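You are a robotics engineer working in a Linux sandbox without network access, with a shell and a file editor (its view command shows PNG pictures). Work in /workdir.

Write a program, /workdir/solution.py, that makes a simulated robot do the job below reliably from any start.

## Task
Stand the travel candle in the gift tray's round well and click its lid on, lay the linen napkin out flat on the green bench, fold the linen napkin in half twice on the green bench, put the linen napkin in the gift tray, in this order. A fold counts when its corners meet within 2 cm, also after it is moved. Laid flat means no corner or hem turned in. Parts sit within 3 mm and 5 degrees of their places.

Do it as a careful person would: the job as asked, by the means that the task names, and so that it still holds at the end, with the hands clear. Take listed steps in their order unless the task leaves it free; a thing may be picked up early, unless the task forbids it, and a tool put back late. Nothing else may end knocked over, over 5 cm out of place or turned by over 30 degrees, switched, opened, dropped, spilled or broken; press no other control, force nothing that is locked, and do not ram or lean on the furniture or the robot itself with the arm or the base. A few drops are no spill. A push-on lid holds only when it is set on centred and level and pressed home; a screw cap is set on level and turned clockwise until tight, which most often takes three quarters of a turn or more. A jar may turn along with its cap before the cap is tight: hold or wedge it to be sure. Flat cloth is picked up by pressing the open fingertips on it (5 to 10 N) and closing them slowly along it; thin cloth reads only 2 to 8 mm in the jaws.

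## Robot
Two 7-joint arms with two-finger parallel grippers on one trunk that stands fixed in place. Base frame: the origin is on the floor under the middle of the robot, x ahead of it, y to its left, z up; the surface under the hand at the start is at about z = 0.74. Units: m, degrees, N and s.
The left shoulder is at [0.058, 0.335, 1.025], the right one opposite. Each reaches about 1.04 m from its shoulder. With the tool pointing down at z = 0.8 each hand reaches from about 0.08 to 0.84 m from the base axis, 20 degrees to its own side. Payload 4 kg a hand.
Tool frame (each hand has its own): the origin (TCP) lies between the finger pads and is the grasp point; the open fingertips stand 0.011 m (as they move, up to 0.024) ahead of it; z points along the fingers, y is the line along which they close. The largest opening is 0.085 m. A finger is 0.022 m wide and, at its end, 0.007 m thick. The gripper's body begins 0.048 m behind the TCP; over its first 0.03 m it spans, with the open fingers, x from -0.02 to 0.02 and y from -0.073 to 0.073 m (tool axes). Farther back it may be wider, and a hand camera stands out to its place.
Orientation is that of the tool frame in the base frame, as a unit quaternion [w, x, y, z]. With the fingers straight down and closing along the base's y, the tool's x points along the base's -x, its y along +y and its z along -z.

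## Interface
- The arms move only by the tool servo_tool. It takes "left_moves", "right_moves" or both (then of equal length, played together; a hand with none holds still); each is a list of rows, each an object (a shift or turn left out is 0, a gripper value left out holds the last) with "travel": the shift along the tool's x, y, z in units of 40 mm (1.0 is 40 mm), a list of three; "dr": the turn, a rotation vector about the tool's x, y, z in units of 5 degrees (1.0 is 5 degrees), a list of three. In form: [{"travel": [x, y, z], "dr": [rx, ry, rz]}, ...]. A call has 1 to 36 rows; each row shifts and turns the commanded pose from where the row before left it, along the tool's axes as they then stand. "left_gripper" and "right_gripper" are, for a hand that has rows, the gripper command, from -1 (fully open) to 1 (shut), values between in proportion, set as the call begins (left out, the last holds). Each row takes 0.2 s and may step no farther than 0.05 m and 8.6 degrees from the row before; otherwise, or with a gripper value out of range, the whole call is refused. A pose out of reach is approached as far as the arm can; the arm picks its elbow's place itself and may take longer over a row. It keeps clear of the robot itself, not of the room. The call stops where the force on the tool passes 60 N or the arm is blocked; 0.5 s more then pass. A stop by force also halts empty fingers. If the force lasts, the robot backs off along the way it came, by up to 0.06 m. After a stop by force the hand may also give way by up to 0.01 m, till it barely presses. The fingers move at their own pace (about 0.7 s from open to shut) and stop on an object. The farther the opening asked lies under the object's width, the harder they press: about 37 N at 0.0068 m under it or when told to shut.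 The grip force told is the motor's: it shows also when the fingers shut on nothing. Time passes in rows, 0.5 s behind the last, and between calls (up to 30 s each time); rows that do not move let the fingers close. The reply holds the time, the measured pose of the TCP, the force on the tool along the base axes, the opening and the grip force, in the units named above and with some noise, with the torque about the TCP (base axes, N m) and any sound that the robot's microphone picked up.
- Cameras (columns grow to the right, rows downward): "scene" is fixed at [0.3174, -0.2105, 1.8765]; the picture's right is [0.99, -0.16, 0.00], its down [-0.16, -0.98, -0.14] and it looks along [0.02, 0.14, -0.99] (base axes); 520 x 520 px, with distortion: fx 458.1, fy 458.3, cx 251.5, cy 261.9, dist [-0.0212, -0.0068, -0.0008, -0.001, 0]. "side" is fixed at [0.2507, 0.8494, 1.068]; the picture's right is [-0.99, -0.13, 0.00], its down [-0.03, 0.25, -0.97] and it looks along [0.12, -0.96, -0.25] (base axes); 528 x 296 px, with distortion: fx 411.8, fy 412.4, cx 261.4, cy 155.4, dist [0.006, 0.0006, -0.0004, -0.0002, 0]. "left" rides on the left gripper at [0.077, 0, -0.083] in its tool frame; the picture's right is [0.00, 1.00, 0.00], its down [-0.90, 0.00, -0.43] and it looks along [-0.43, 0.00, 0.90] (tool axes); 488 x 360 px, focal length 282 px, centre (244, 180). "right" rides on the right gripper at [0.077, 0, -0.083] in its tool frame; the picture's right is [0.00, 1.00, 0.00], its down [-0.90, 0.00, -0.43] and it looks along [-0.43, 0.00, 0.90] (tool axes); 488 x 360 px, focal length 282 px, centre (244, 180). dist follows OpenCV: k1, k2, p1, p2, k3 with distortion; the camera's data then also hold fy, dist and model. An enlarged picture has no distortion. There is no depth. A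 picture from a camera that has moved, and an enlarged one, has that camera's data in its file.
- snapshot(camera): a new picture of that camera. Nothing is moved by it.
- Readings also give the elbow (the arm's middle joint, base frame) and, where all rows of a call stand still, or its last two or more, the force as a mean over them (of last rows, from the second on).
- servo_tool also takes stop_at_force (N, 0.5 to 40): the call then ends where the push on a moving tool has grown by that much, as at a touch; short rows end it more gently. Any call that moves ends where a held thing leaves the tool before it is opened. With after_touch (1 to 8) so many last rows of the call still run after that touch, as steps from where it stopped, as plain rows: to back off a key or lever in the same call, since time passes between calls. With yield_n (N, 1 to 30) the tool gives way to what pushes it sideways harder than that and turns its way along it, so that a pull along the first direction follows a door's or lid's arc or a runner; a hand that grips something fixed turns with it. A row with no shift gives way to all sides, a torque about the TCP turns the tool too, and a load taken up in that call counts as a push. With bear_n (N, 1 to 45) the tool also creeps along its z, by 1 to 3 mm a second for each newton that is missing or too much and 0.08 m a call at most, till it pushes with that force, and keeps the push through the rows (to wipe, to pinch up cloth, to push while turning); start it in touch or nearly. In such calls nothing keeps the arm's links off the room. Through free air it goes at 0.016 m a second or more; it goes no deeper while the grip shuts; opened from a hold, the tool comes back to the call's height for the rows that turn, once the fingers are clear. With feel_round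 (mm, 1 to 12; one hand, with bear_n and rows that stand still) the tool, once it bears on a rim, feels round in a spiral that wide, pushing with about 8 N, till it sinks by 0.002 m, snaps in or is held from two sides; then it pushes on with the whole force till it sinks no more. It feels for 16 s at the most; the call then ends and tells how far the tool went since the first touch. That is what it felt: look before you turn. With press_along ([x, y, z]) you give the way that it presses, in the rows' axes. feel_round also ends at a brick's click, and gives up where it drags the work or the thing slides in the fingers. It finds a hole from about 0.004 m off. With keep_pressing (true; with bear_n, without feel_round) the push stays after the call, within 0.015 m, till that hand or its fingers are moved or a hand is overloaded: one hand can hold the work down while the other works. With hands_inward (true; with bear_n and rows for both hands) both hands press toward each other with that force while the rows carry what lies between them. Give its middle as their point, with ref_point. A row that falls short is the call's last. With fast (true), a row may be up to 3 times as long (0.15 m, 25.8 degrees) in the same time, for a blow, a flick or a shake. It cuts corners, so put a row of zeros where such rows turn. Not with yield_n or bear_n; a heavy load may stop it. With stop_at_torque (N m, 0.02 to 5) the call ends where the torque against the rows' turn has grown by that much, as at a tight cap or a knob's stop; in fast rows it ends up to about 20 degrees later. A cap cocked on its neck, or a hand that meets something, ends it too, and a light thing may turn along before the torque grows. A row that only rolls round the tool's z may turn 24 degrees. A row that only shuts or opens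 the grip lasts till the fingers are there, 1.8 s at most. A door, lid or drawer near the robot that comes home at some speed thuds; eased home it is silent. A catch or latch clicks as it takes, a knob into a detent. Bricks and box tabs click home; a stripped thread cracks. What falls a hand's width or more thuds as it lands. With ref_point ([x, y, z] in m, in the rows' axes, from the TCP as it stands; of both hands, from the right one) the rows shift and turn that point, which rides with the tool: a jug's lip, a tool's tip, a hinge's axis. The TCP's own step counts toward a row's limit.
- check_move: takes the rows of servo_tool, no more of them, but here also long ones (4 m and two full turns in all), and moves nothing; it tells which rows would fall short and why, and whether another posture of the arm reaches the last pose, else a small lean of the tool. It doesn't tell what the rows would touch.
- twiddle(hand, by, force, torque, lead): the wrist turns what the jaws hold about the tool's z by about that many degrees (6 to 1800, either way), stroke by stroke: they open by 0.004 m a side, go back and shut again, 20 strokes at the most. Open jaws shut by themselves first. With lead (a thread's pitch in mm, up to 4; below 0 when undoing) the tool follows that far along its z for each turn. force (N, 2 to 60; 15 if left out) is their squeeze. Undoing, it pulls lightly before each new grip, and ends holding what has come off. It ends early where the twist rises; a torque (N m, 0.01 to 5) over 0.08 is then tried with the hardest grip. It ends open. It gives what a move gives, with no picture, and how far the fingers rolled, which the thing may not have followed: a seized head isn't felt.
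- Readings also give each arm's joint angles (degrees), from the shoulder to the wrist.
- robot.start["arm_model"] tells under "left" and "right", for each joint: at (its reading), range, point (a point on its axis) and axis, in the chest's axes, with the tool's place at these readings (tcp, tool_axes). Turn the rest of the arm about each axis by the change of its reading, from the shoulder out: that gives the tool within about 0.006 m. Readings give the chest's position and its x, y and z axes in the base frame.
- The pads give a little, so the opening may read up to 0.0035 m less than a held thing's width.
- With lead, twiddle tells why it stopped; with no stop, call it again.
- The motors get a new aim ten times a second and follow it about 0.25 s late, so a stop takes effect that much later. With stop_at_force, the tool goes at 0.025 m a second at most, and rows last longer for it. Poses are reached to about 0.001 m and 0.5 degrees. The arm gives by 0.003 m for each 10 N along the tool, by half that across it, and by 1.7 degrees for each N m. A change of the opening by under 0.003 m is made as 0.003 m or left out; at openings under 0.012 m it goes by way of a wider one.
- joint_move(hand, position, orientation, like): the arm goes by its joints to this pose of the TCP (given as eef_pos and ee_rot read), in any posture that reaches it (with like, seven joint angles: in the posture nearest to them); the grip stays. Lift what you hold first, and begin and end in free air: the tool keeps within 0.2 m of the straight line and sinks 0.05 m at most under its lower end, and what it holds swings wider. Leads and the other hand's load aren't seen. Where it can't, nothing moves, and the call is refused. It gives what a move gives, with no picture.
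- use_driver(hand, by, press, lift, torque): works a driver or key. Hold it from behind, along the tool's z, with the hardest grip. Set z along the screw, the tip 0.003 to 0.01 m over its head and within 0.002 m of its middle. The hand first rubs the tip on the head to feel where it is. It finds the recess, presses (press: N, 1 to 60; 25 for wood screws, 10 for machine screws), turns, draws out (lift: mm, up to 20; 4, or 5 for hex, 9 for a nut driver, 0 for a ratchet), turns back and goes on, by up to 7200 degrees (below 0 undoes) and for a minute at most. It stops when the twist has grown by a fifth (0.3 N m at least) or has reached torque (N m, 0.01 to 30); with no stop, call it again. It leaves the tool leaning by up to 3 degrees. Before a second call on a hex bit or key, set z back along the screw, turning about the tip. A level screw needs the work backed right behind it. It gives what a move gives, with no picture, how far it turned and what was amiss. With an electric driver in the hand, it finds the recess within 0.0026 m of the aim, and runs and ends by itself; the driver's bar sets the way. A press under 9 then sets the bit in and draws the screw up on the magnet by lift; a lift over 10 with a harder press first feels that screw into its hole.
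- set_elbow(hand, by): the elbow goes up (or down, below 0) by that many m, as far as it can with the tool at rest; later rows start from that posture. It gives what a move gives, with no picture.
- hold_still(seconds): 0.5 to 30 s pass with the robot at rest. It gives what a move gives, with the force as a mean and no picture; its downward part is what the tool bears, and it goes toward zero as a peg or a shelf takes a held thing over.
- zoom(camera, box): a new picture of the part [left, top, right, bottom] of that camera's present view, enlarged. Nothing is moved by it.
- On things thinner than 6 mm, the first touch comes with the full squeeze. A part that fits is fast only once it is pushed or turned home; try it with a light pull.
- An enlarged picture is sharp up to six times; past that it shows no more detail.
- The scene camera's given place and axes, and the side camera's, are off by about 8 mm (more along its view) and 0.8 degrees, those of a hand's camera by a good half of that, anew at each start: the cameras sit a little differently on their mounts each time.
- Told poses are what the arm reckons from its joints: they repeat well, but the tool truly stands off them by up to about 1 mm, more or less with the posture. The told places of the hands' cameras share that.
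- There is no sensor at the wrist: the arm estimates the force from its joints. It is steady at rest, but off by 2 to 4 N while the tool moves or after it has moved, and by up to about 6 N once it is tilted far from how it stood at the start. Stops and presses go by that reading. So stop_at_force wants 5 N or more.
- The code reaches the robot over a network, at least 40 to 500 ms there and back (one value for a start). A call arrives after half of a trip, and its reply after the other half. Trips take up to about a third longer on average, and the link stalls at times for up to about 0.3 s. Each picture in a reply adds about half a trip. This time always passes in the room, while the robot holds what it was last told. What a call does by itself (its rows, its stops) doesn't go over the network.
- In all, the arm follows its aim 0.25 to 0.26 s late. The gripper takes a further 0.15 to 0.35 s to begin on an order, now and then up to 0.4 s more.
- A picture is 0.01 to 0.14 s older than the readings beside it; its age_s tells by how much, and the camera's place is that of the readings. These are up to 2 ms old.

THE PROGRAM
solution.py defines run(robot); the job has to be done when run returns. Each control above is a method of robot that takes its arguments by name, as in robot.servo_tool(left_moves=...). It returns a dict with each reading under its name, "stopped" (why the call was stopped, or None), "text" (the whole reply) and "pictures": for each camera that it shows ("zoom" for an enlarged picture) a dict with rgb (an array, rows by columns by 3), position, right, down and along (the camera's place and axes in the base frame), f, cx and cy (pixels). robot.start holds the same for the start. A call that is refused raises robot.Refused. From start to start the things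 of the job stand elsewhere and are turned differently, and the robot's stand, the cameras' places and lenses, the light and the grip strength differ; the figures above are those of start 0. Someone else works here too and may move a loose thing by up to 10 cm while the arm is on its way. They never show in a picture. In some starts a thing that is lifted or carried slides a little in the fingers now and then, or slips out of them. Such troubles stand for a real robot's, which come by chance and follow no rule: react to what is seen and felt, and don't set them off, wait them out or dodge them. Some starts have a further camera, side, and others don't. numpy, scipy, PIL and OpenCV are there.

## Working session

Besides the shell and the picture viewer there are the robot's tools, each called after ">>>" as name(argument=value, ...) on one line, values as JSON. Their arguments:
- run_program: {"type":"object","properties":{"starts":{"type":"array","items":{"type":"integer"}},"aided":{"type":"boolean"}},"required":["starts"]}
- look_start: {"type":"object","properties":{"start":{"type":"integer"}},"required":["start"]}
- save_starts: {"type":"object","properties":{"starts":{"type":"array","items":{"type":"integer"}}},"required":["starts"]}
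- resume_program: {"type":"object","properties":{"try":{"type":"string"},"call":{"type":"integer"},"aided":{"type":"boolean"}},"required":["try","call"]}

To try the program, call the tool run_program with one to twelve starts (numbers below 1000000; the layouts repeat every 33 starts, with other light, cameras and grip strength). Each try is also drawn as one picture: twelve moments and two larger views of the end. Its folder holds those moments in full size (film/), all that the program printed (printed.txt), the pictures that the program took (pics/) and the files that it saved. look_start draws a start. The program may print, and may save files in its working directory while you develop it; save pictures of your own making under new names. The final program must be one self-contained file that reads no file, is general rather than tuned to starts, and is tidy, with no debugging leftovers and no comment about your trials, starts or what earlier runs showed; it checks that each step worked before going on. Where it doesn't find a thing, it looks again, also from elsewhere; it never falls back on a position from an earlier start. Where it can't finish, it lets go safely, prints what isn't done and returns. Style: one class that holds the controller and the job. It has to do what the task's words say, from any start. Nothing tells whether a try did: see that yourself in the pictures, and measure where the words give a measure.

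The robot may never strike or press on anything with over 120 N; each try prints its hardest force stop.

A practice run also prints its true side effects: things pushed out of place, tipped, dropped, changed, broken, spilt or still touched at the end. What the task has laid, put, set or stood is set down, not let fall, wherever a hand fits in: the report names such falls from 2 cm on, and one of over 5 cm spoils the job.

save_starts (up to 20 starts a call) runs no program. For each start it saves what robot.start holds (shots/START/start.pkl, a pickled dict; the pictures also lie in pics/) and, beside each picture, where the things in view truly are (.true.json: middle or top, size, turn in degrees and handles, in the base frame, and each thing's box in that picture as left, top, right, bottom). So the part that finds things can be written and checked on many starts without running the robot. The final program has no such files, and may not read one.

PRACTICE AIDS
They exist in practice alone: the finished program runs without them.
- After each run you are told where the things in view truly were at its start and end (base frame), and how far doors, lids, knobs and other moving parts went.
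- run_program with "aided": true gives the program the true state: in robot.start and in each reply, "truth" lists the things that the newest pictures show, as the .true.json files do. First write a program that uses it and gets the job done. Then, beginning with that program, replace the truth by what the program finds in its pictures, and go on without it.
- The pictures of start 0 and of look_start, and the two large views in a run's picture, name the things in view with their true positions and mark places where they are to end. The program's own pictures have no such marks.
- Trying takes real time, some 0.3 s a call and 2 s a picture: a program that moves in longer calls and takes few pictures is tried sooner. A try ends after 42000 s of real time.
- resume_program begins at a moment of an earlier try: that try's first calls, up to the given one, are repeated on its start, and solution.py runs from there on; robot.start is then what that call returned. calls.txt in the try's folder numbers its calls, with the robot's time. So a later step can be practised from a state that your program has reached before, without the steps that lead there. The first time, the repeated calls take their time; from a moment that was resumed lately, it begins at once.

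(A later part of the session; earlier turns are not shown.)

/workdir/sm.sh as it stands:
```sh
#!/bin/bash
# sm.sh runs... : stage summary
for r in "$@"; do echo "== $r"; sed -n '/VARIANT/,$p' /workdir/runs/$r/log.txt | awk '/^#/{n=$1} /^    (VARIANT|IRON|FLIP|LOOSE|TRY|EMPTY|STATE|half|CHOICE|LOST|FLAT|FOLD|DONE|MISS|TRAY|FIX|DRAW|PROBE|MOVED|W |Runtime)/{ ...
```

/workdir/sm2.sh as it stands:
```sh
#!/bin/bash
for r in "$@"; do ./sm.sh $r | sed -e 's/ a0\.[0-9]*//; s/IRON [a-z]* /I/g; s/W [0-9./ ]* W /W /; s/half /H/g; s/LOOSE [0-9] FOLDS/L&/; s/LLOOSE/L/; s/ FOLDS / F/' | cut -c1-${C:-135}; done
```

View /workdir/v/m.png

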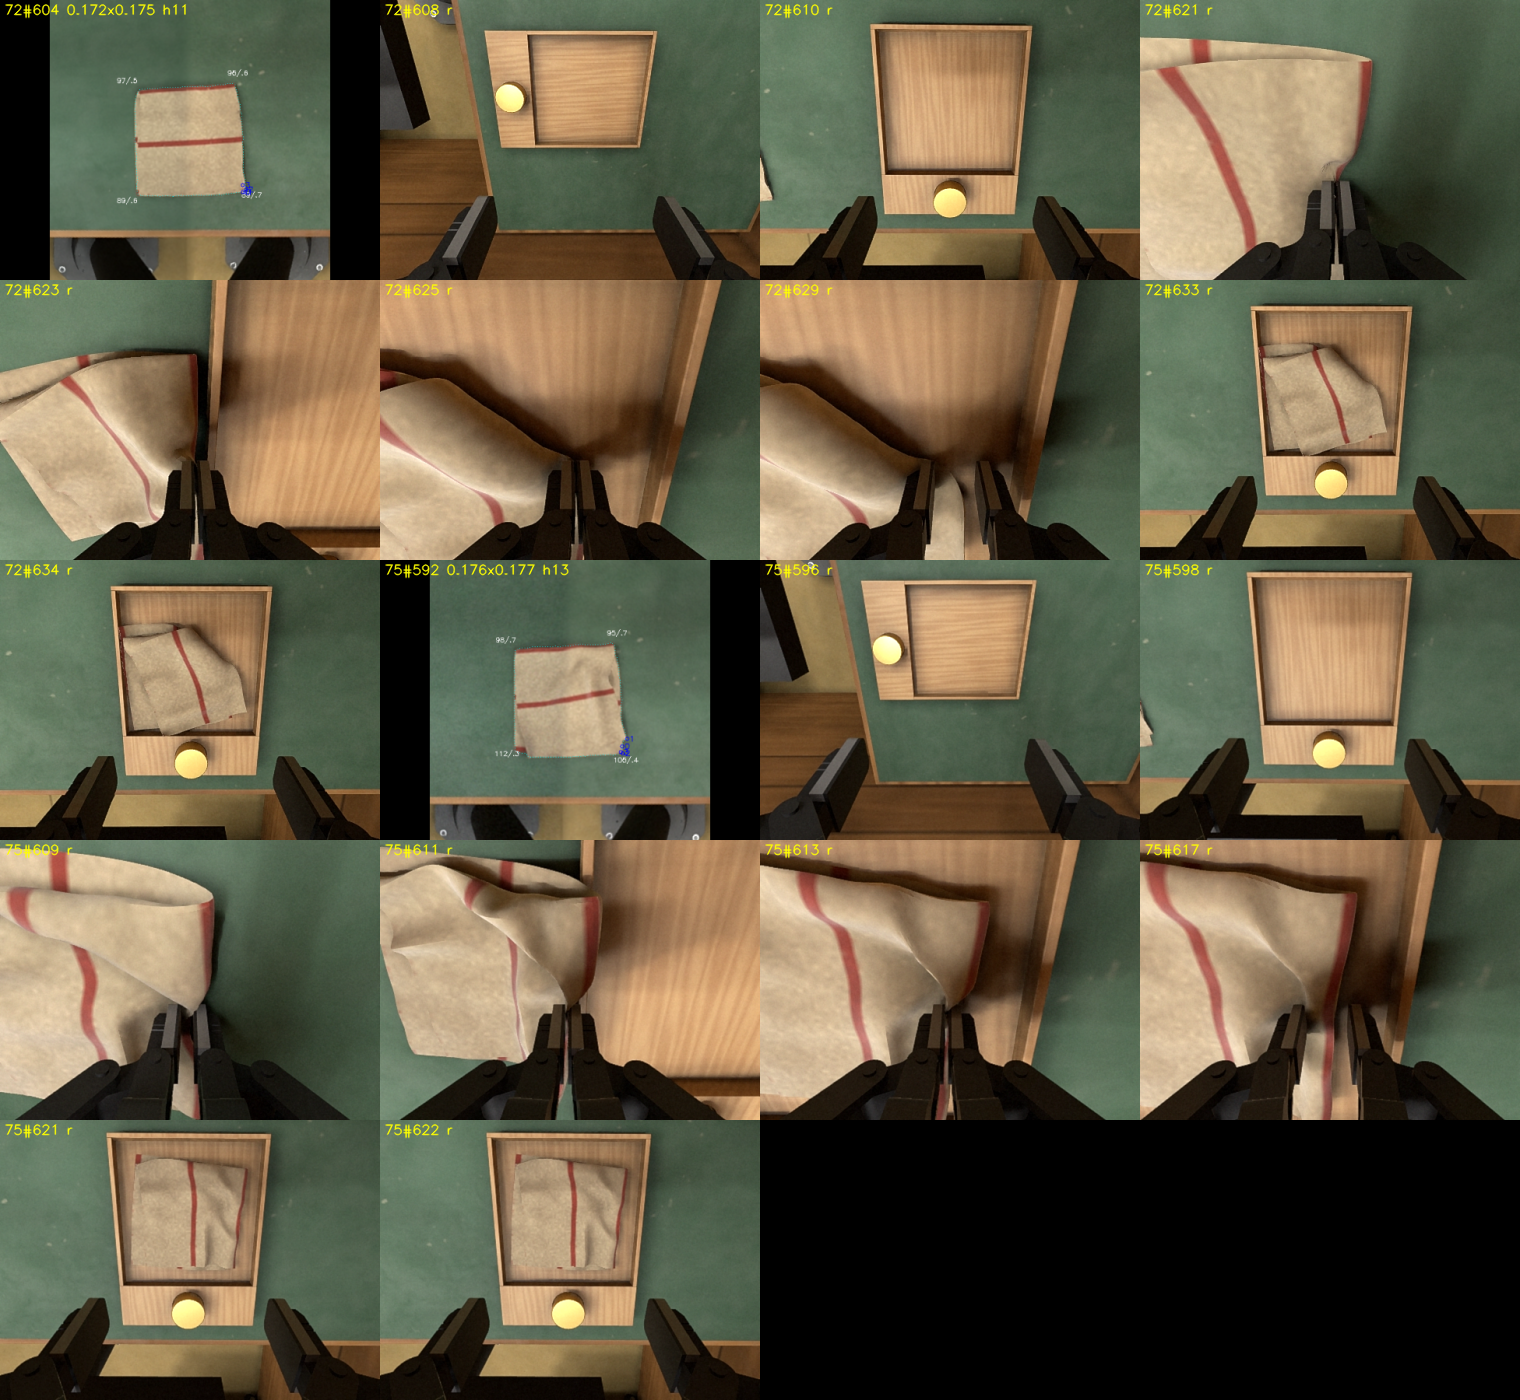

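```bash
cd /workdir && cat > an21.py <<'EOF'
# offsets of the corners after fold 2, by layer: outer-left (top), inner-left, inner-right, outer-right (bottom)
import re,glob,sys,numpy as np,ast
for f in sorted(sum([glob.glob(f'runs/{a}*/log.txt') for a in sys.argv[1:]],[])):
    last=flat=one=None
    for l in open(f):
        m=re.search(r'nap (\[\[.*?\]\]) open',l)
        if m: last=np.array(ast.literal_eval(m[1])); n=l.split()[0]
        if l.startswith('    FLAT'): flat=last
        m=re.match(r'\s+(STATE|TRAY) \[(\d+), (\d+)\] (h\d+) \S+ (\S+) (top\d+)',l)
        if m and flat is not None:
            near=np.argsort(flat[:,0])[:2]; far=np.argsort(flat[:,0])[2:]
            near=near[np.argsort(-flat[near,1])]; far=far[np.argsort(-flat[far,1])]
            o=[near[0],far[0],far[1],near[1]]
            if int(m[2])<190 and 320<int(m[3])<350: one=last[o]
            sp=max(np.linalg.norm(a-b) for a in last for b in last)
            if sp<0.07 and one is not None:
                d=np.round((last[o]-[*last[:,:2].mean(0),.74])*1e3).astype(int)
                if m[1]=='TRAY': d=d[:,[1,0,2]]*[-1,1,1]
                e=np.round(np.array([one[0]-one[1],one[3]-one[2]])*1e3).astype(int)[:,:2].ravel()
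                print(f[5:16],n,m[1][0],m[2],m[3],m[4].ljust(3),' '.join('%3d,%3d,%2d |'%tuple(v) for v in d),round(sp*1e3),e)
EOF
python an21.py 016 017 018 019 020
```

```text
017_start38 #435 S 174 174 h12  -5, -2, 4 |  -6, -1, 3 |   0,  2, 3 |  10,  2, 2 | 16 [-6 -2  1  5]
017_start38 #463 T 172 173 h8    0, -2,12 |  -2, -2,11 |   0,  1,10 |   2,  2, 8 | 6 [-6 -2  1  5]
017_start39 #236 S 169 171 h9    0,  3,17 |  -5, -4, 3 |  -3,  2, 1 |   6, -2, 1 | 18 [  0 -12   2  -3]
017_start39 #264 T 169 170 h17   2,  5,23 |  -2, -5, 9 |  -3,  2, 9 |   2, -2, 6 | 18 [  0 -12   2  -3]
017_start39 #449 S 176 197 h31  11,-33, 5 |  -7, 32,15 | -21, 29, 1 |  15,-29, 1 | 70 [-14  15   2   3]
017_start42 #278 S 172 173 h8   -2,  0, 3 |  -5, -3, 2 |  -2,  2, 1 |   7,  2, 1 | 13 [ 1 -3 -2  1]
017_start42 #306 T 168 173 h9   -1,  0, 9 |  -2, -3, 7 |  -2,  2, 6 |   4,  2, 6 | 7 [ 1 -3 -2  1]
017_start44 #187 S 170 171 h10  -7,  0, 3 |  -2,  3, 2 |  -2,  2, 1 |  10, -5, 1 | 17 [ 0  2 -2  2]
017_start44 #215 T 173 173 h10  -5,  1,11 |   0,  2, 7 |   0, -1, 6 |   5, -3, 6 | 12 [ 0  2 -2  2]
019_start1/ #542 S 171 185 h17   4, -2, 4 |   4,  1, 2 | -14,  7, 5 |   5, -4, 1 | 22 [-1  6 -6  6]
019_start14 #216 S 172 177 h12  -2, -1, 3 | -12,  3, 1 |   1,  3, 1 |  12, -6, 1 | 26 [-1 -4 -1 -6]
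019_start14 #244 T 170 175 h18   1,  0, 8 |  -6, -1, 6 |  -2,  2, 6 |   6, -1, 6 | 12 [-1 -4 -1 -6]
019_start14 #259 T 184 257 h73  -4,  0, 8 |  -4,  0, 7 |   0,  1, 6 |   9,  1, 6 | 13 [-1 -4 -1 -6]
019_start14 #467 S 181 205 h41  -6,-27, 1 |  -7,-11, 1 |   5, 20, 1 |   7, 18, 0 | 47 [ 1 -3 -1  4]
019_start15 #244 S 176 185 h27   4, -4, 4 | -23, 21, 1 |   7, -6, 2 |  12,-11, 1 | 47 [ 1 -3  0 -1]
019_start15 #485 S 170 170 h7   -7,  0, 1 |  -5,  3, 1 |   1, -1, 1 |  11, -2, 1 | 18 [-1  1 -1  1]
019_start15 #513 T 167 167 h8   -2,  2, 9 |  -3,  1, 8 |  -2, -1, 8 |   6, -1, 6 | 8 [-1  1 -1  1]
019_start19 #273 S 170 190 h27   6, -7, 3 |   6, -5, 1 | -20, 23, 1 |  10,-11, 1 | 45 [-3  1 -4  0]
019_start19 #490 S 180 186 h23   0,  9,12 |   4,  5,12 | -12,  4, 1 |   6,-17, 2 | 28 [ 1  0 -3  0]
019_start2/ #578 S 168 185 h21   4,-14, 1 |  -2, -9, 2 | -15,  0, 1 |  13, 23, 2 | 38 [-2 -1 -3  1]
019_start20 #333 S 171 173 h13   1,  0,15 |  -3, -4, 1 |   0,  2, 1 |   3,  1, 1 | 15 [ 4 -7  2  0]
019_start20 #361 T 164 172 h23   3,  2,20 |  -2, -3, 7 |   0,  1, 6 |   1,  0, 6 | 15 [ 4 -7  2  0]
019_start20 #552 S 171 172 h18  -2, -3, 2 |  -6,  2, 1 |   6,  3, 2 |   3, -2, 1 | 12 [-3 -3  2 -4]
019_start20 #579 S 171 173 h16  -1, -5, 2 |  -6,  2, 1 |   5,  3, 2 |   2, -1, 1 | 11 [-3 -3  2 -4]
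019_start20 #605 S 172 177 h18   7, -8, 4 |  -9,  4, 1 |   3,  5, 2 |   0,  0, 1 | 20 [-3 -3  2 -4]
019_start20 #633 T 171 191 h35  32,-21, 6 | -15,  9, 8 |  -7,  9, 9 |  -9,  4, 9 | 55 [-3 -3  2 -4]
019_start22 #214 S 181 187 h20  11,-12,11 |  11, -9, 7 | -22, 16, 2 |  -1,  5, 1 | 44 [-3  3 -3  4]
019_start22 #423 S 174 181 h16   1, -5, 9 |   1,  1, 2 | -14,  6, 1 |  13, -4, 1 | 29 [-2  5 -3  4]
019_start22 #451 T 173 186 h21   9, -7,15 |   9, -2, 6 | -12,  6, 6 |  -7,  4, 6 | 26 [-2  5 -3  4]
019_start22 #629 S 169 178 h29   4, -2, 8 |  -8,  7, 5 |  -8,  1, 1 |  12, -6, 2 | 24 [ -2 -10  -2  -3]
019_start31 #409 S 175 185 h22  -1,-10, 4 |   2, -6, 3 | -19, 17, 1 |  19, -1, 1 | 42 [-2  6  0  9]
019_start7/ #312 S 163 171 h12   0, -1,12 |  -5,  2, 2 |  -1,  1, 1 |   6, -1, 1 | 13 [-2 -2 -1 -1]
019_start7/ #340 T 163 168 h13  12, -3,17 |  -5,  2, 9 |  -6,  1, 8 |  -1, -1, 7 | 21 [-2 -2 -1 -1]
020_start66 #603 S 174 178 h17   0,  2, 6 |  -6,  4, 1 |  -7,  6, 1 |  12,-11, 1 | 26 [-4  1 -4  5]
020_start66 #631 T 178 184 h20   6,  1,13 |  -7,  5,14 |  -8,  5,13 |  10,-12, 6 | 26 [-4  1 -4  5]
020_start72 #605 S 171 175 h11  -4,  2, 3 |  -4, -2, 4 |   0, -3, 4 |   7,  2, 1 | 12 [  -9 -337   -8 -332]
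020_start72 #633 T 180 200 h67 -16,  2, 8 | -16,  1, 9 |  36, -4,26 |  -5,  2, 6 | 54 [  -9 -337   -8 -332]
020_start75 #593 S 176 177 h13  -9,  1, 2 |  14, -6, 3 |   2,  2, 1 |  -7,  4, 1 | 24 [ 7 12 -4  9]
020_start75 #621 T 167 172 h12  -8,  1, 8 |  17, -2, 9 |  -3,  0, 6 |  -7,  1, 6 | 24 [ 7 12 -4  9]
020_start82 #589 S 170 185 h22   9, -5, 9 |  13, -8, 1 | -10, 10, 1 | -12,  2, 1 | 29 [ 20 334  23 333]
```

```bash
cd /workdir && grep -H -E "Error" runs/01[3-9]*/log.txt runs/020*/log.txt | cut -c1-170 | sed 's/log.txt://' | awk '{$1="";print}' | sort | uniq -c; grep -l -E "does not get where|not found|out of reach|ValueError|IndexError" runs/01[3-9]*/log.txt runs/020*/log.txt; ./sm2.sh $(ls runs | grep ^020) | grep -v -E "TRY|^$" | head -150
```

```text
     49  raise RuntimeError('the napkin does not come to lie flat')
     49  the napkin does not come to lie flat
runs/013_start6/log.txt
runs/014_start13/log.txt
runs/017_start34/log.txt
runs/018_start13/log.txt
== 020_start66
VARIANT .258
 #121 [147,214] h67 .2 top78 [114,115,8]  C (np.int64(0),F) W 7.0/18 2.0/29 H.0664 
 #141 [190,262] h99 .3 top65 [90,143,143] C (np.int64(0),F) W 2.7/29 2.0/29 H.0959 
 #161 [247,275] h82 .43 top53 [137,103] C (np.int64(0),F) W 3.1/3 3.9/5 W again 2.0/22 2.7/23 H.1245 
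 #183 [273,303] h64 .62 top36 C (np.int64(1),F) W 2.0/29 2.0/29 H.1386 
 #206 [336,338] h50 .92 top21 C (np.int64(-1),T) W 2.0/29 2.0/29 H.1606 
 #229 [326,342] h20 .91 top21 C (np.int64(1),T) W 2.0/29 2.0/28 H.155 
 #252 [339,344] h6 .98 top9 FLAT W 2.0/29 2.0/29 
 #352 [170,356] h27 .5 top22 [122,46] C (np.int64(1),F) W 5.1/6 4.3/5 W again 3.1/25 3.5/16 H.1623 
 #376 [172,366] h35 .48 top21 [44,73] C (np.int64(-1),T) W 3.5/4 2.0/29 W again 2.0/29 2.0/28 H.1567 
 #401 [333,341] h16 .96 top10 DRAW 2 
 #413 [338,342] h9 .99 top9 W 3.5/3 2.0/29 W again 2.0/26 2.0/29 
 #603 [174,178] h17 .27 top23 [26,23,18,3,10,8] L 0 F2 W scoop .0047 
 #631 TRAY [178,184] h20 .27 top39 [26,25,15,1,15,14] False [0.109,.092] 
== 020_start69
VARIANT .308
 #93 [159,211] h80 .21 top64 [112,113,32]  C (np.int64(0),F) W 11.5/27 6.7/9 H.0886 
 #113 [249,274] h71 .41 top36 [120] C (np.int64(0),T) W 2.0/31 2.0/31 H.0927 
 #133 [262,280] h47 .58 top47 C (np.int64(-1),T) W 2.5/31 2.0/30 H.1232 
 #155 [282,294] h34 .63 top36 C (np.int64(1),F) W 2.0/31 5.3/6 W again 2.0/31 2.0/31 H.156 
 #180 [335,337] h36 .9 top31 C (np.int64(-1),T) W 5.3/4 2.0/30 W again 2.0/21 2.0/31 H.1571 
 #205 [306,337] h22 .85 top26 DRAW 2 
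 #217 [308,339] h13 .9 top14 DRAW 0 
 #229 [317,340] h7 .94 top13 C (np.int64(-1),F) W 2.0/31 2.0/30 H.1577 
 #252 [312,338] h17 .91 top23 DRAW 2 
 #264 [320,341] h8 .94 top12 DRAW 0 
 #276 [322,340] h6 .96 top11 C (np.int64(-1),F) W 2.0/31 2.0/31 H.159 
 #299 [316,340] h21 .9 top25 DRAW 2 
 #311 [320,341] h6 .95 top10 DRAW 0 
 #323 [321,340] h5 .95 top10 C (np.int64(-1),F) W 2.0/31 2.0/31 H.1596 
 #346 [315,340] h19 .9 top24 DRAW 2 
 #358 [322,341] h8 .93 top10 DRAW 0 
 #370 [322,341] h7 .95 top9 C (np.int64(-1),F) W 2.0/30 2.0/31 H.1601 
 #393 [316,341] h23 .9 top25 DRAW 2 
 #405 [322,341] h8 .94 top10 DRAW 0 
 #417 [323,341] h5 .96 top9 C (np.int64(-1),F) W 2.0/31 2.0/31 H.1597 
 #440 [316,341] h6 .93 top13 DRAW 2 
 #452 [322,341] h6 .93 top10 DRAW 0 
 #464 [323,341] h6 .95 top9 C (np.int64(-1),F) W 2.0/30 2.0/31 H.1605 
 #487 [318,340] h19 .9 top23 DRAW 2 
 #499 [322,341] h6 .93 top10 DRAW 0 
 #511 [323,341] h6 .95 top9 C (np.int64(-1),F) W 2.0/31 2.0/31 H.1601 
 #534 [316,341] h5 .93 top13 DRAW 2 
 #546 [323,341] h7 .94 top10 DRAW 0 
 #558 [323,341] h6 .96 top9 C (np.int64(-1),F) W 2.0/32 2.0/31 H.1586 
 #581 [313,341] h24 .89 top28 DRAW 2 
 #593 [322,341] h10 .94 top10 DRAW 0 
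 #605 [323,341] h7 .96 top9 C (np.int64(-1),F) W 2.0/31 2.0/31 H.1589 
 #628 [318,341] h17 .93 top21 
== 020_start71
VARIANT .358
 #113 [170,211] h47 .23 top65 [103,137,60]  C (np.int64(0),F) W .0/33 3.2/19 EMPTY 
 #130 [183,220] h51 .25 top55 [104,147,54] C (np.int64(0),F) W 2.0/44 7.2/14 H.1439 
 #154 [244,280] h118 .4 top50 [81] C (np.int64(0),T) W 2.0/44 1.6/44 H.2101 
 #178 [263,285] h163 .41 top42 [70,133] C (np.int64(0),F) W 2.0/44 4.0/14 H.1445 
 #198 [298,301] h49 .69 top22 C (np.int64(1),F) W 2.0/44 2.0/44 H.1444 
 #221 [329,330] h21 .92 top18 DRAW 0 
 #233 [336,338] h12 .98 top15 I.0117 I.0107 I.0102 
 #253 [335,337] h12 .98 top12 FLAT W 2.0/44 2.0/44 
 #271 [181,341] h18 .51 top17 [14,35] L 0 F1 
 #287 [172,339] h14 .5 top20 [12,37] C (np.int64(1),F) W 2.0/44 3.2/44 H.1528 
 #309 [182,361] h47 .5 top33 [65,103] C (np.int64(-1),F) W 2.0/44 .0/36 EMPTY 
 #324 [169,355] h36 .48 top33 [52,91] C (np.int64(-1),F) W 2.4/44 2.4/43 H.1372 
 #347 [246,330] h101 .51 top35 [47] C (np.int64(1),T) W 2.0/44 5.2/7 H.1351 
 #370 [263,326] h103 .57 top30 C (np.int64(-1),T) W 4.8/5 5.6/4 W again 2.0/28 2.0/28 H.1354 
 #394 [305,338] h35 .83 top32 C (np.int64(1),T) W 2.0/44 2.0/44 H.1571 
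 #417 [338,340] h11 1.0 top7 DRAW 0 
 #429 [338,339] h5 1.0 top7 W 2.0/43 2.0/44 
 #486 [167,346] h12 .5 top17 [13,19] C (np.int64(1),F) W 4.8/5 2.0/44 W again 2.0/44 2.0/43 H.1613 
 #510 [200,340] h9 .6 top8 C (np.int64(-1),T) W 2.0/44 2.0/44 H.155 
 #532 [328,339] h23 .94 top18 DRAW 2 
 #544 [335,337] h12 .98 top8 
== 020_start72
VARIANT .308
 #95 [152,203] h68 .19 top83 [107,127,24]  C (np.int64(0),F) W 6.0/3 3.7/26 W again 2.3/27 3.7/27 H.0922 
 #117 [234,261] h86 .39 top46 [110] C (np.int64(0),T) W 2.1/27 3.2/27 H.0944 
 #136 [293,296] h67 .65 top39 C (np.int64(-1),F) W 8.5/26 3.7/3 W again 8.5/26 2.1/20 H.1381 
 #161 [306,317] h23 .8 top32 C (np.int64(1),T) W 3.2/4 5.5/4 W again 2.3/18 2.3/14 H.1384 
 #186 [328,335] h31 .9 top24 C (np.int64(-1),T) W 2.1/27 2.1/27 H.1574 
 #209 [332,341] h16 .97 top14 DRAW 2 
 #221 [338,338] h11 .98 top9 I.0108 
 #232 [337,338] h11 .98 top8 FLAT W 2.8/4 2.1/27 W again 2.1/27 2.1/26 
 #374 [168,348] h16 .5 top17 [23,13] C (np.int64(1),F) W 4.4/4 4.4/5 W again 2.3/20 2.1/18 H.1605 
 #398 [169,356] h23 .5 top28 [44,47] C (np.int64(-1),T) W 4.8/3 2.3/27 W again 2.1/14 2.3/27 H.159 
 #422 [268,351] h115 .54 top37 [44] C (np.int64(1),T) W 2.1/27 1.2/27 H.1425 
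 #445 [325,335] h77 .81 top24 C (np.int64(1),F) W 4.4/4 2.8/27 W again 2.1/22 2.1/27 H.1445 
 #470 [335,337] h36 .94 top19 C (np.int64(-1),T) W 2.1/27 2.1/27 H.1591 
 #493 [337,340] h24 .96 top19 C (np.int64(1),T) W 4.4/2 3.2/5 W again 2.1/23 2.1/23 H.1569 
 #518 [338,340] h7 1.0 top7 W 2.1/27 2.1/26 
 #605 [171,175] h11 .26 top14 [4,6,11,4,12,9] L 2 F2 W scoop .0016 
 #633 TRAY [180,200] h67 .24 top35 [1,54,11,54,11,45] False [0.109,.114] 
== 020_start74
VARIANT .258
 #95 [147,205] h61 .19 top80 [123,133,31]  C (np.int64(0),F) W 2.7/24 4.8/7 W again 2.7/24 3.2/14 H.1108 
 #121 [210,286] h96 .36 top38 [96] C (np.int64(0),F) W 2.7/24 4.4/2 W again 2.4/24 2.0/22 H.0844 
 #143 [222,236] h56 .33 top50 [59] C (np.int64(0),T) W 5.6/2 4.4/4 W again .0/6 2.4/15 EMPTY 
 #160 [217,239] h62 .33 top54 [64] C (np.int64(0),F) W 4.8/6 4.8/4 W again 3.2/16 3.2/20 H.1545 
 #186 [110,338] h47 .26 top46 [74,50] C (np.int64(0),F) W 4.0/8 6.4/5 W again 4.0/9 4.0/16 H.1466 
 #207 [233,351] h118 .49 top38 [46] C (np.int64(-1),F) W 4.4/5 1.6/24 W again 2.0/16 1.6/24 H.197 
 #233 [286,323] h178 .5 top34 [135] C (np.int64(-1),F) W 3.6/3 6.0/3 W again 2.0/18 2.4/11 H.1552 
 #258 [330,340] h49 .92 top22 C (np.int64(1),T) W 4.4/4 2.0/24 W again 2.0/22 2.0/24 H.1591 
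 #283 [336,339] h15 1.0 top11 DRAW 0 
 #295 [337,340] h15 .98 top9 I.0147 
 #306 [337,342] h17 .98 top9 C (np.int64(1),F) W 3.6/3 2.0/24 W again 2.0/22 2.0/24 H.1516 
 #331 [337,340] h15 .99 top9 DRAW 0 
 #343 [339,339] h15 .98 top7 I.0085 I.0153 
 #359 [339,339] h15 .98 top7 C (np.int64(1),F) W 3.6/3 4.0/3 W again 2.0/18 2.0/16 H.1517 
 #384 [337,341] h16 1.0 top8 DRAW 0 
 #396 [338,340] h16 1.0 top8 I.0164 
 #407 [338,339] h16 1.0 top8 C (np.int64(1),F) W 4.8/4 3.6/3 W again 2.0/12 2.0/18 H.1524 
 #432 [338,340] h15 1.0 top8 DRAW 0 
 #444 [338,340] h16 1.0 top8 I.0162 
 #455 [338,339] h17 1.0 top9 C (np.int64(1),F) W 4.8/7 2.0/24 H.1503 
 #478 [336,340] h48 .93 top23 C (np.int64(1),F) W 2.7/8 2.0/24 H.1496 
 #501 [337,339] h37 .95 top17 C (np.int64(-1),T) W 3.2/3 2.0/24 W again 2.0/18 2.0/23 H.1582 
 #526 [327,345] h25 .95 top25 C (np.int64(1),T) W 2.0/24 2.0/24 H.1529 
 #549 [339,340] h15 1.0 top9 
== 020_start75
VARIANT .308
 #99 [168,271] h73 .27 top68 [120,52]  C (np.int64(0),F) W 2.1/44 1.3/44 H.09 
 #119 [248,250] h64 .43 top57 [47] C (np.int64(0),F) W 2.1/44 2.1/44 H.1132 
 #139 [240,290] h91 .46 top43 [100] C (np.int64(-1),T) W 4.4/10 2.1/44 H.079 
 #162 [201,323] h87 .43 top36 [125,142,148] C (np.int64(0),F) W 2.3/44 2.1/44 H.1386 
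 #182 [200,342] h95 .42 top31 [137] C (np.int64(0),T) W 1.7/44 2.1/44 H.2045 
 #202 [224,433] h150 .45 top29 [56] C (np.int64(0),T) W 2.1/44 2.1/44 H.0821 
 #222 [284,303] h65 .63 top33 C (np.int64(-1),T) W 2.1/44 3.2/6 W again 2.1/44 2.1/44 H.1538 
 #247 [325,337] h12 .94 top14 DRAW 2 
 #259 [337,338] h8 .98 top12 FLAT W 2.1/44 2.1/44 
 #373 [168,349] h14 .5 top17 [19,21] C (np.int64(1),F) W 1.7/44 2.1/44 H.1608 
 #395 [200,343] h15 .59 top24 C (np.int64(-1),T) W 2.1/44 2.1/43 H.1585 
 #417 [338,341] h9 1.0 top11 DRAW 2 
 #429 [340,340] h6 1.0 top6 W 2.1/44 2.1/44 
 #593 [176,177] h13 .27 top21 [15,11,9,24,23,4] L 2 F2 W scoop .0071 
 #621 TRAY [167,172] h12 .26 top27 [19,5,4,24,23,2] True [0.094,.0896] 
== 020_start76
VARIANT .356
 #124 [137,219] h72 .21 top69 [108,121,18]  C (np.int64(0),F) W 8.4/23 5.6/19 H.0826 
 #148 [174,267] h66 .26 top53 [62,128] C (np.int64(0),F) W 6.8/3 2.0/26 W again 2.4/6 2.0/26 H.1308 
 #170 [271,304] h121 .47 top43 [91] C (np.int64(-1),T) W 2.0/26 3.2/10 H.0872 
 #193 [259,320] h79 .56 top40 C (np.int64(1),F) W 5.6/3 2.0/26 W again 2.4/16 2.0/26 H.1428 
 #218 [331,340] h32 .9 top19 C (np.int64(-1),T) W 2.0/26 2.0/26 H.1574 
 #241 [331,339] h20 .92 top21 C (np.int64(1),T) W 4.8/3 2.0/26 W again 2.0/16 2.0/26 H.1567 
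 #266 [340,341] h8 1.0 top9 FLAT W 2.0/26 2.0/26 
 #471 [169,349] h13 .5 top18 [20,13] C (np.int64(1),F) W 2.0/26 5.6/2 W again 2.0/26 2.0/13 H.16 
 #495 [173,351] h29 .49 top21 [30,49] C (np.int64(-1),T) W 5.2/4 4.8/3 W again 2.0/26 2.4/19 H.1453 
 #519 [215,340] h63 .48 top43 [44] C (np.int64(1),T) W 4.0/3 2.0/26 W again 2.8/22 2.0/26 H.1325 
 #543 [266,343] h126 .49 top30 [128] 
== 020_start77
VARIANT .308
```

```bash
cd /workdir && cat > an22.py <<'EOF'
import re,glob,sys,numpy as np,ast,collections
S=collections.defaultdict(list)
for f in sorted(sum([glob.glob(f'runs/{a}*/log.txt') for a in sys.argv[1:]],[])):
    L=open(f).read().split('\n'); lays=[]; st=None; cur=None; lp=rp=None
    for l in L:
        m=re.match(r'\s+STATE \[(\d+), (\d+)\] h(\d+) \S+ (\S+)',l)
        if m and m[4]!='None':
            st=(int(m[1]),int(m[2]),int(m[3]),float(m[4]))
            if cur is not None:
                cur.setdefault('first',st); cur['last']=st
        m=re.search(r'\| l \[(\S+), (\S+),.*\| r \[(\S+), (\S+),',l)
        if m: lp=np.array([float(m[1]),float(m[2])]); rp=np.array([float(m[3]),float(m[4])])
        m=re.match(r'\s+CHOICE \S+ \S+ \((?:np.int64\()?(-?\d)',l)
        if l.startswith('    CHOICE'):
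            cur={'from':st,'way':int(m[1]) if m else 0,'prev':lays[-1]['way'] if lays else 0}; lays.append(cur)
        if l.startswith('    W ') and cur is not None and 'angle' not in cur:
            d=lp-rp; cur['angle']=np.degrees(np.arctan2(d[1],d[0])); cur['span']=np.hypot(*d)
        if l.startswith('    half') and cur is not None: cur.setdefault('half',float(l.split()[1]))
        if l.startswith('    FLAT') or l.startswith('    TRY') :
            if cur is not None: cur['flat']=True
            cur=None
        if cur is not None and st and st[0]<180 and st[1]>330 and cur.get('first',(0,0,0,0))[3]>0.9: cur['flat']=True; cur=None
    for c in lays:
        if 'angle' in c and 'last' in c and c['from'][3]>0.8:
            side=abs((c['angle']-90+180)%360-180)>50
            S[(c['way'],'side' if side else 'front',c['prev'])].append((f[5:16],c['from'],c.get('half',0),c['first'],c['last'],c.get('flat',False)))
for k,v in sorted(S.items()):
    print(k,len(v),'flat',sum(x[-1] for x in v))
    if k[0]==1:
        for x in v: print('     ',*x)
EOF
python an22.py 016 017 018 019 020
```

```text
(-1, 'front', -1) 41 flat 3
(-1, 'front', 1) 29 flat 7
(-1, 'side', -1) 10 flat 0
(-1, 'side', 1) 4 flat 1
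(1, 'front', -1) 27 flat 10
      017_start34 (329, 336, 40, 0.88) 0.1361 (328, 340, 66, 0.9) (328, 340, 66, 0.9) False
      017_start35 (304, 340, 9, 0.92) 0.1611 (334, 335, 15, 0.97) (336, 339, 8, 1.0) True
      017_start36 (300, 334, 47, 0.81) 0.1591 (336, 338, 41, 0.97) (336, 338, 41, 0.97) False
      017_start38 (339, 340, 34, 0.98) 0.1387 (261, 341, 12, 0.78) (261, 341, 12, 0.78) False
      017_start40 (313, 339, 12, 0.91) 0.1518 (300, 340, 29, 0.87) (306, 341, 8, 0.9) False
      017_start41 (322, 337, 64, 0.83) 0.1571 (332, 340, 20, 0.93) (332, 340, 20, 0.93) False
      019_start1/ (335, 339, 22, 0.94) 0.1379 (329, 336, 23, 0.92) (338, 339, 15, 0.99) False
      019_start14 (301, 339, 36, 0.83) 0.1583 (325, 336, 24, 0.94) (337, 338, 13, 0.98) False
      019_start15 (338, 338, 17, 0.99) 0.1638 (337, 342, 7, 1.0) (337, 342, 7, 1.0) True
      019_start2/ (327, 336, 24, 0.89) 0.1514 (335, 338, 16, 0.96) (338, 339, 8, 1.0) True
      019_start22 (330, 332, 33, 0.86) 0.1578 (332, 341, 17, 0.96) (338, 340, 12, 1.0) True
      019_start26 (324, 329, 38, 0.86) 0.1533 (330, 337, 27, 0.88) (330, 337, 27, 0.88) False
      019_start26 (336, 337, 21, 0.95) 0.1549 (307, 340, 16, 0.88) (337, 340, 25, 0.94) False
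      019_start29 (333, 339, 45, 0.86) 0.1471 (337, 340, 43, 0.93) (337, 340, 43, 0.93) False
      019_start29 (336, 340, 57, 0.9) 0.1513 (338, 339, 73, 0.92) (338, 339, 73, 0.92) False
      019_start31 (308, 339, 44, 0.85) 0.1491 (326, 337, 36, 0.9) (326, 337, 36, 0.9) False
      019_start31 (335, 335, 19, 0.98) 0.1507 (337, 337, 15, 1.0) (338, 339, 9, 1.0) True
      019_start31 (300, 338, 28, 0.83) 0.1576 (302, 338, 31, 0.83) (302, 338, 31, 0.83) False
      019_start7/ (327, 339, 40, 0.9) 0.1415 (324, 339, 27, 0.94) (334, 335, 23, 0.96) False
      019_start7/ (293, 336, 33, 0.81) 0.154 (329, 334, 14, 0.93) (339, 340, 13, 0.98) False
      020_start66 (326, 342, 20, 0.91) 0.155 (339, 344, 6, 0.98) (339, 344, 6, 0.98) True
      020_start71 (305, 338, 35, 0.83) 0.1571 (338, 340, 11, 1.0) (172, 336, 8, 0.5) True
      020_start72 (337, 340, 24, 0.96) 0.1569 (338, 340, 7, 1.0) (173, 341, 7, 0.52) True
      020_start74 (330, 340, 49, 0.92) 0.1591 (336, 339, 15, 1.0) (337, 342, 17, 0.98) False
      020_start74 (327, 345, 25, 0.95) 0.1529 (339, 340, 15, 1.0) (339, 340, 15, 1.0) False
      020_start76 (331, 339, 20, 0.92) 0.1567 (340, 341, 8, 1.0) (340, 341, 8, 1.0) True
      020_start77 (331, 338, 10, 0.97) 0.1601 (334, 338, 10, 1.0) (337, 338, 7, 1.0) True
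(1, 'front', 0) 1 flat 0
      017_start33 (334, 335, 34, 0.9) 0.1599 (335, 340, 37, 0.93) (335, 340, 37, 0.93) False
(1, 'front', 1) 15 flat 3
      017_start36 (335, 338, 22, 0.98) 0.1503 (300, 340, 21, 0.89) (331, 336, 30, 0.91) True
      017_start41 (332, 340, 20, 0.93) 0.1616 (333, 340, 23, 0.93) (333, 340, 23, 0.93) False
      019_start1/ (338, 339, 16, 0.99) 0.1331 (325, 339, 35, 0.9) (325, 339, 35, 0.9) False
      019_start14 (334, 335, 14, 0.97) 0.1439 (330, 336, 11, 0.97) (337, 338, 12, 0.99) True
      019_start2/ (302, 343, 19, 0.88) 0.1421 (308, 339, 26, 0.88) (308, 339, 26, 0.88) False
      019_start20 (337, 338, 15, 0.98) 0.1537 (337, 337, 12, 0.99) (338, 338, 9, 1.0) True
      019_start29 (333, 342, 39, 0.91) 0.1562 (339, 341, 39, 0.94) (339, 341, 39, 0.94) False
      019_start29 (339, 341, 39, 0.94) 0.1611 (328, 343, 42, 0.9) (328, 343, 42, 0.9) False
      019_start29 (328, 343, 42, 0.9) 0.1559 (329, 341, 42, 0.91) (329, 341, 42, 0.91) False
      019_start29 (337, 340, 43, 0.93) 0.1481 (339, 340, 57, 0.92) (339, 340, 57, 0.92) False
      020_start74 (337, 342, 17, 0.98) 0.1516 (337, 340, 15, 0.99) (339, 339, 15, 0.98) False
      020_start74 (339, 339, 15, 0.98) 0.1517 (337, 341, 16, 1.0) (338, 339, 16, 1.0) False
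      020_start74 (338, 339, 16, 1.0) 0.1524 (338, 340, 15, 1.0) (338, 339, 17, 1.0) False
      020_start74 (338, 339, 17, 1.0) 0.1503 (336, 340, 48, 0.93) (336, 340, 48, 0.93) False
      020_start74 (336, 340, 48, 0.93) 0.1496 (337, 339, 37, 0.95) (337, 339, 37, 0.95) False
(1, 'side', -1) 14 flat 5
      017_start35 (303, 336, 41, 0.83) 0.1624 (337, 339, 37, 0.98) (338, 338, 35, 0.99) False
      017_start40 (338, 339, 19, 0.98) 0.1577 (285, 334, 31, 0.8) (303, 337, 10, 0.89) False
      017_start46 (337, 339, 44, 0.87) 0.1637 (337, 338, 14, 0.97) (339, 341, 11, 1.0) True
      019_start1/ (339, 340, 29, 0.99) 0.1605 (315, 341, 12, 0.9) (337, 340, 22, 0.96) False
      019_start14 (318, 341, 27, 0.9) 0.1527 (326, 334, 24, 0.92) (334, 335, 14, 0.97) False
      019_start2/ (304, 338, 24, 0.85) 0.1413 (303, 340, 10, 0.91) (302, 343, 19, 0.88) False
      019_start22 (314, 335, 26, 0.86) 0.1325 (335, 337, 15, 0.97) (337, 342, 12, 0.99) True
      019_start25 (320, 344, 43, 0.86) 0.1463 (331, 337, 31, 0.94) (336, 338, 17, 0.99) False
      019_start25 (331, 341, 31, 0.93) 0.1628 (338, 340, 10, 1.0) (339, 339, 6, 1.0) True
      019_start29 (335, 336, 60, 0.87) 0.1637 (333, 342, 39, 0.91) (333, 342, 39, 0.91) False
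      019_start31 (305, 338, 15, 0.91) 0 (187, 422, 122, 0.45) (187, 422, 122, 0.45) False
      020_start82 (317, 337, 34, 0.88) 0.1518 (335, 337, 33, 0.93) (335, 337, 33, 0.93) False
      020_start93 (314, 334, 40, 0.85) 0.1657 (337, 339, 18, 0.97) (336, 340, 11, 1.0) True
      020_start93 (333, 338, 35, 0.93) 0.1653 (339, 339, 11, 1.0) (175, 341, 8, 0.52) True
(1, 'side', 1) 9 flat 2
      019_start1/ (337, 340, 22, 0.96) 0.1507 (331, 333, 16, 0.92) (337, 339, 23, 0.94) False
      019_start1/ (338, 339, 15, 0.99) 0.1702 (338, 341, 18, 0.98) (340, 341, 14, 0.99) False
      019_start1/ (340, 341, 14, 0.99) 0.1502 (333, 339, 17, 0.96) (338, 339, 16, 0.99) False
      019_start19 (306, 336, 32, 0.86) 0.1582 (338, 341, 10, 0.99) (339, 340, 9, 0.99) True
      019_start20 (331, 338, 27, 0.93) 0.1659 (336, 338, 14, 0.97) (337, 338, 15, 0.98) False
      019_start29 (325, 334, 56, 0.84) 0.1445 (332, 335, 42, 0.92) (332, 335, 42, 0.92) False
      019_start29 (332, 335, 42, 0.92) 0.1387 (334, 339, 48, 0.92) (334, 339, 48, 0.92) False
      019_start7/ (334, 335, 23, 0.96) 0.1569 (326, 338, 27, 0.9) (338, 339, 7, 1.0) True
      020_start72 (325, 335, 77, 0.81) 0.1445 (335, 337, 36, 0.94) (335, 337, 36, 0.94) False
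```

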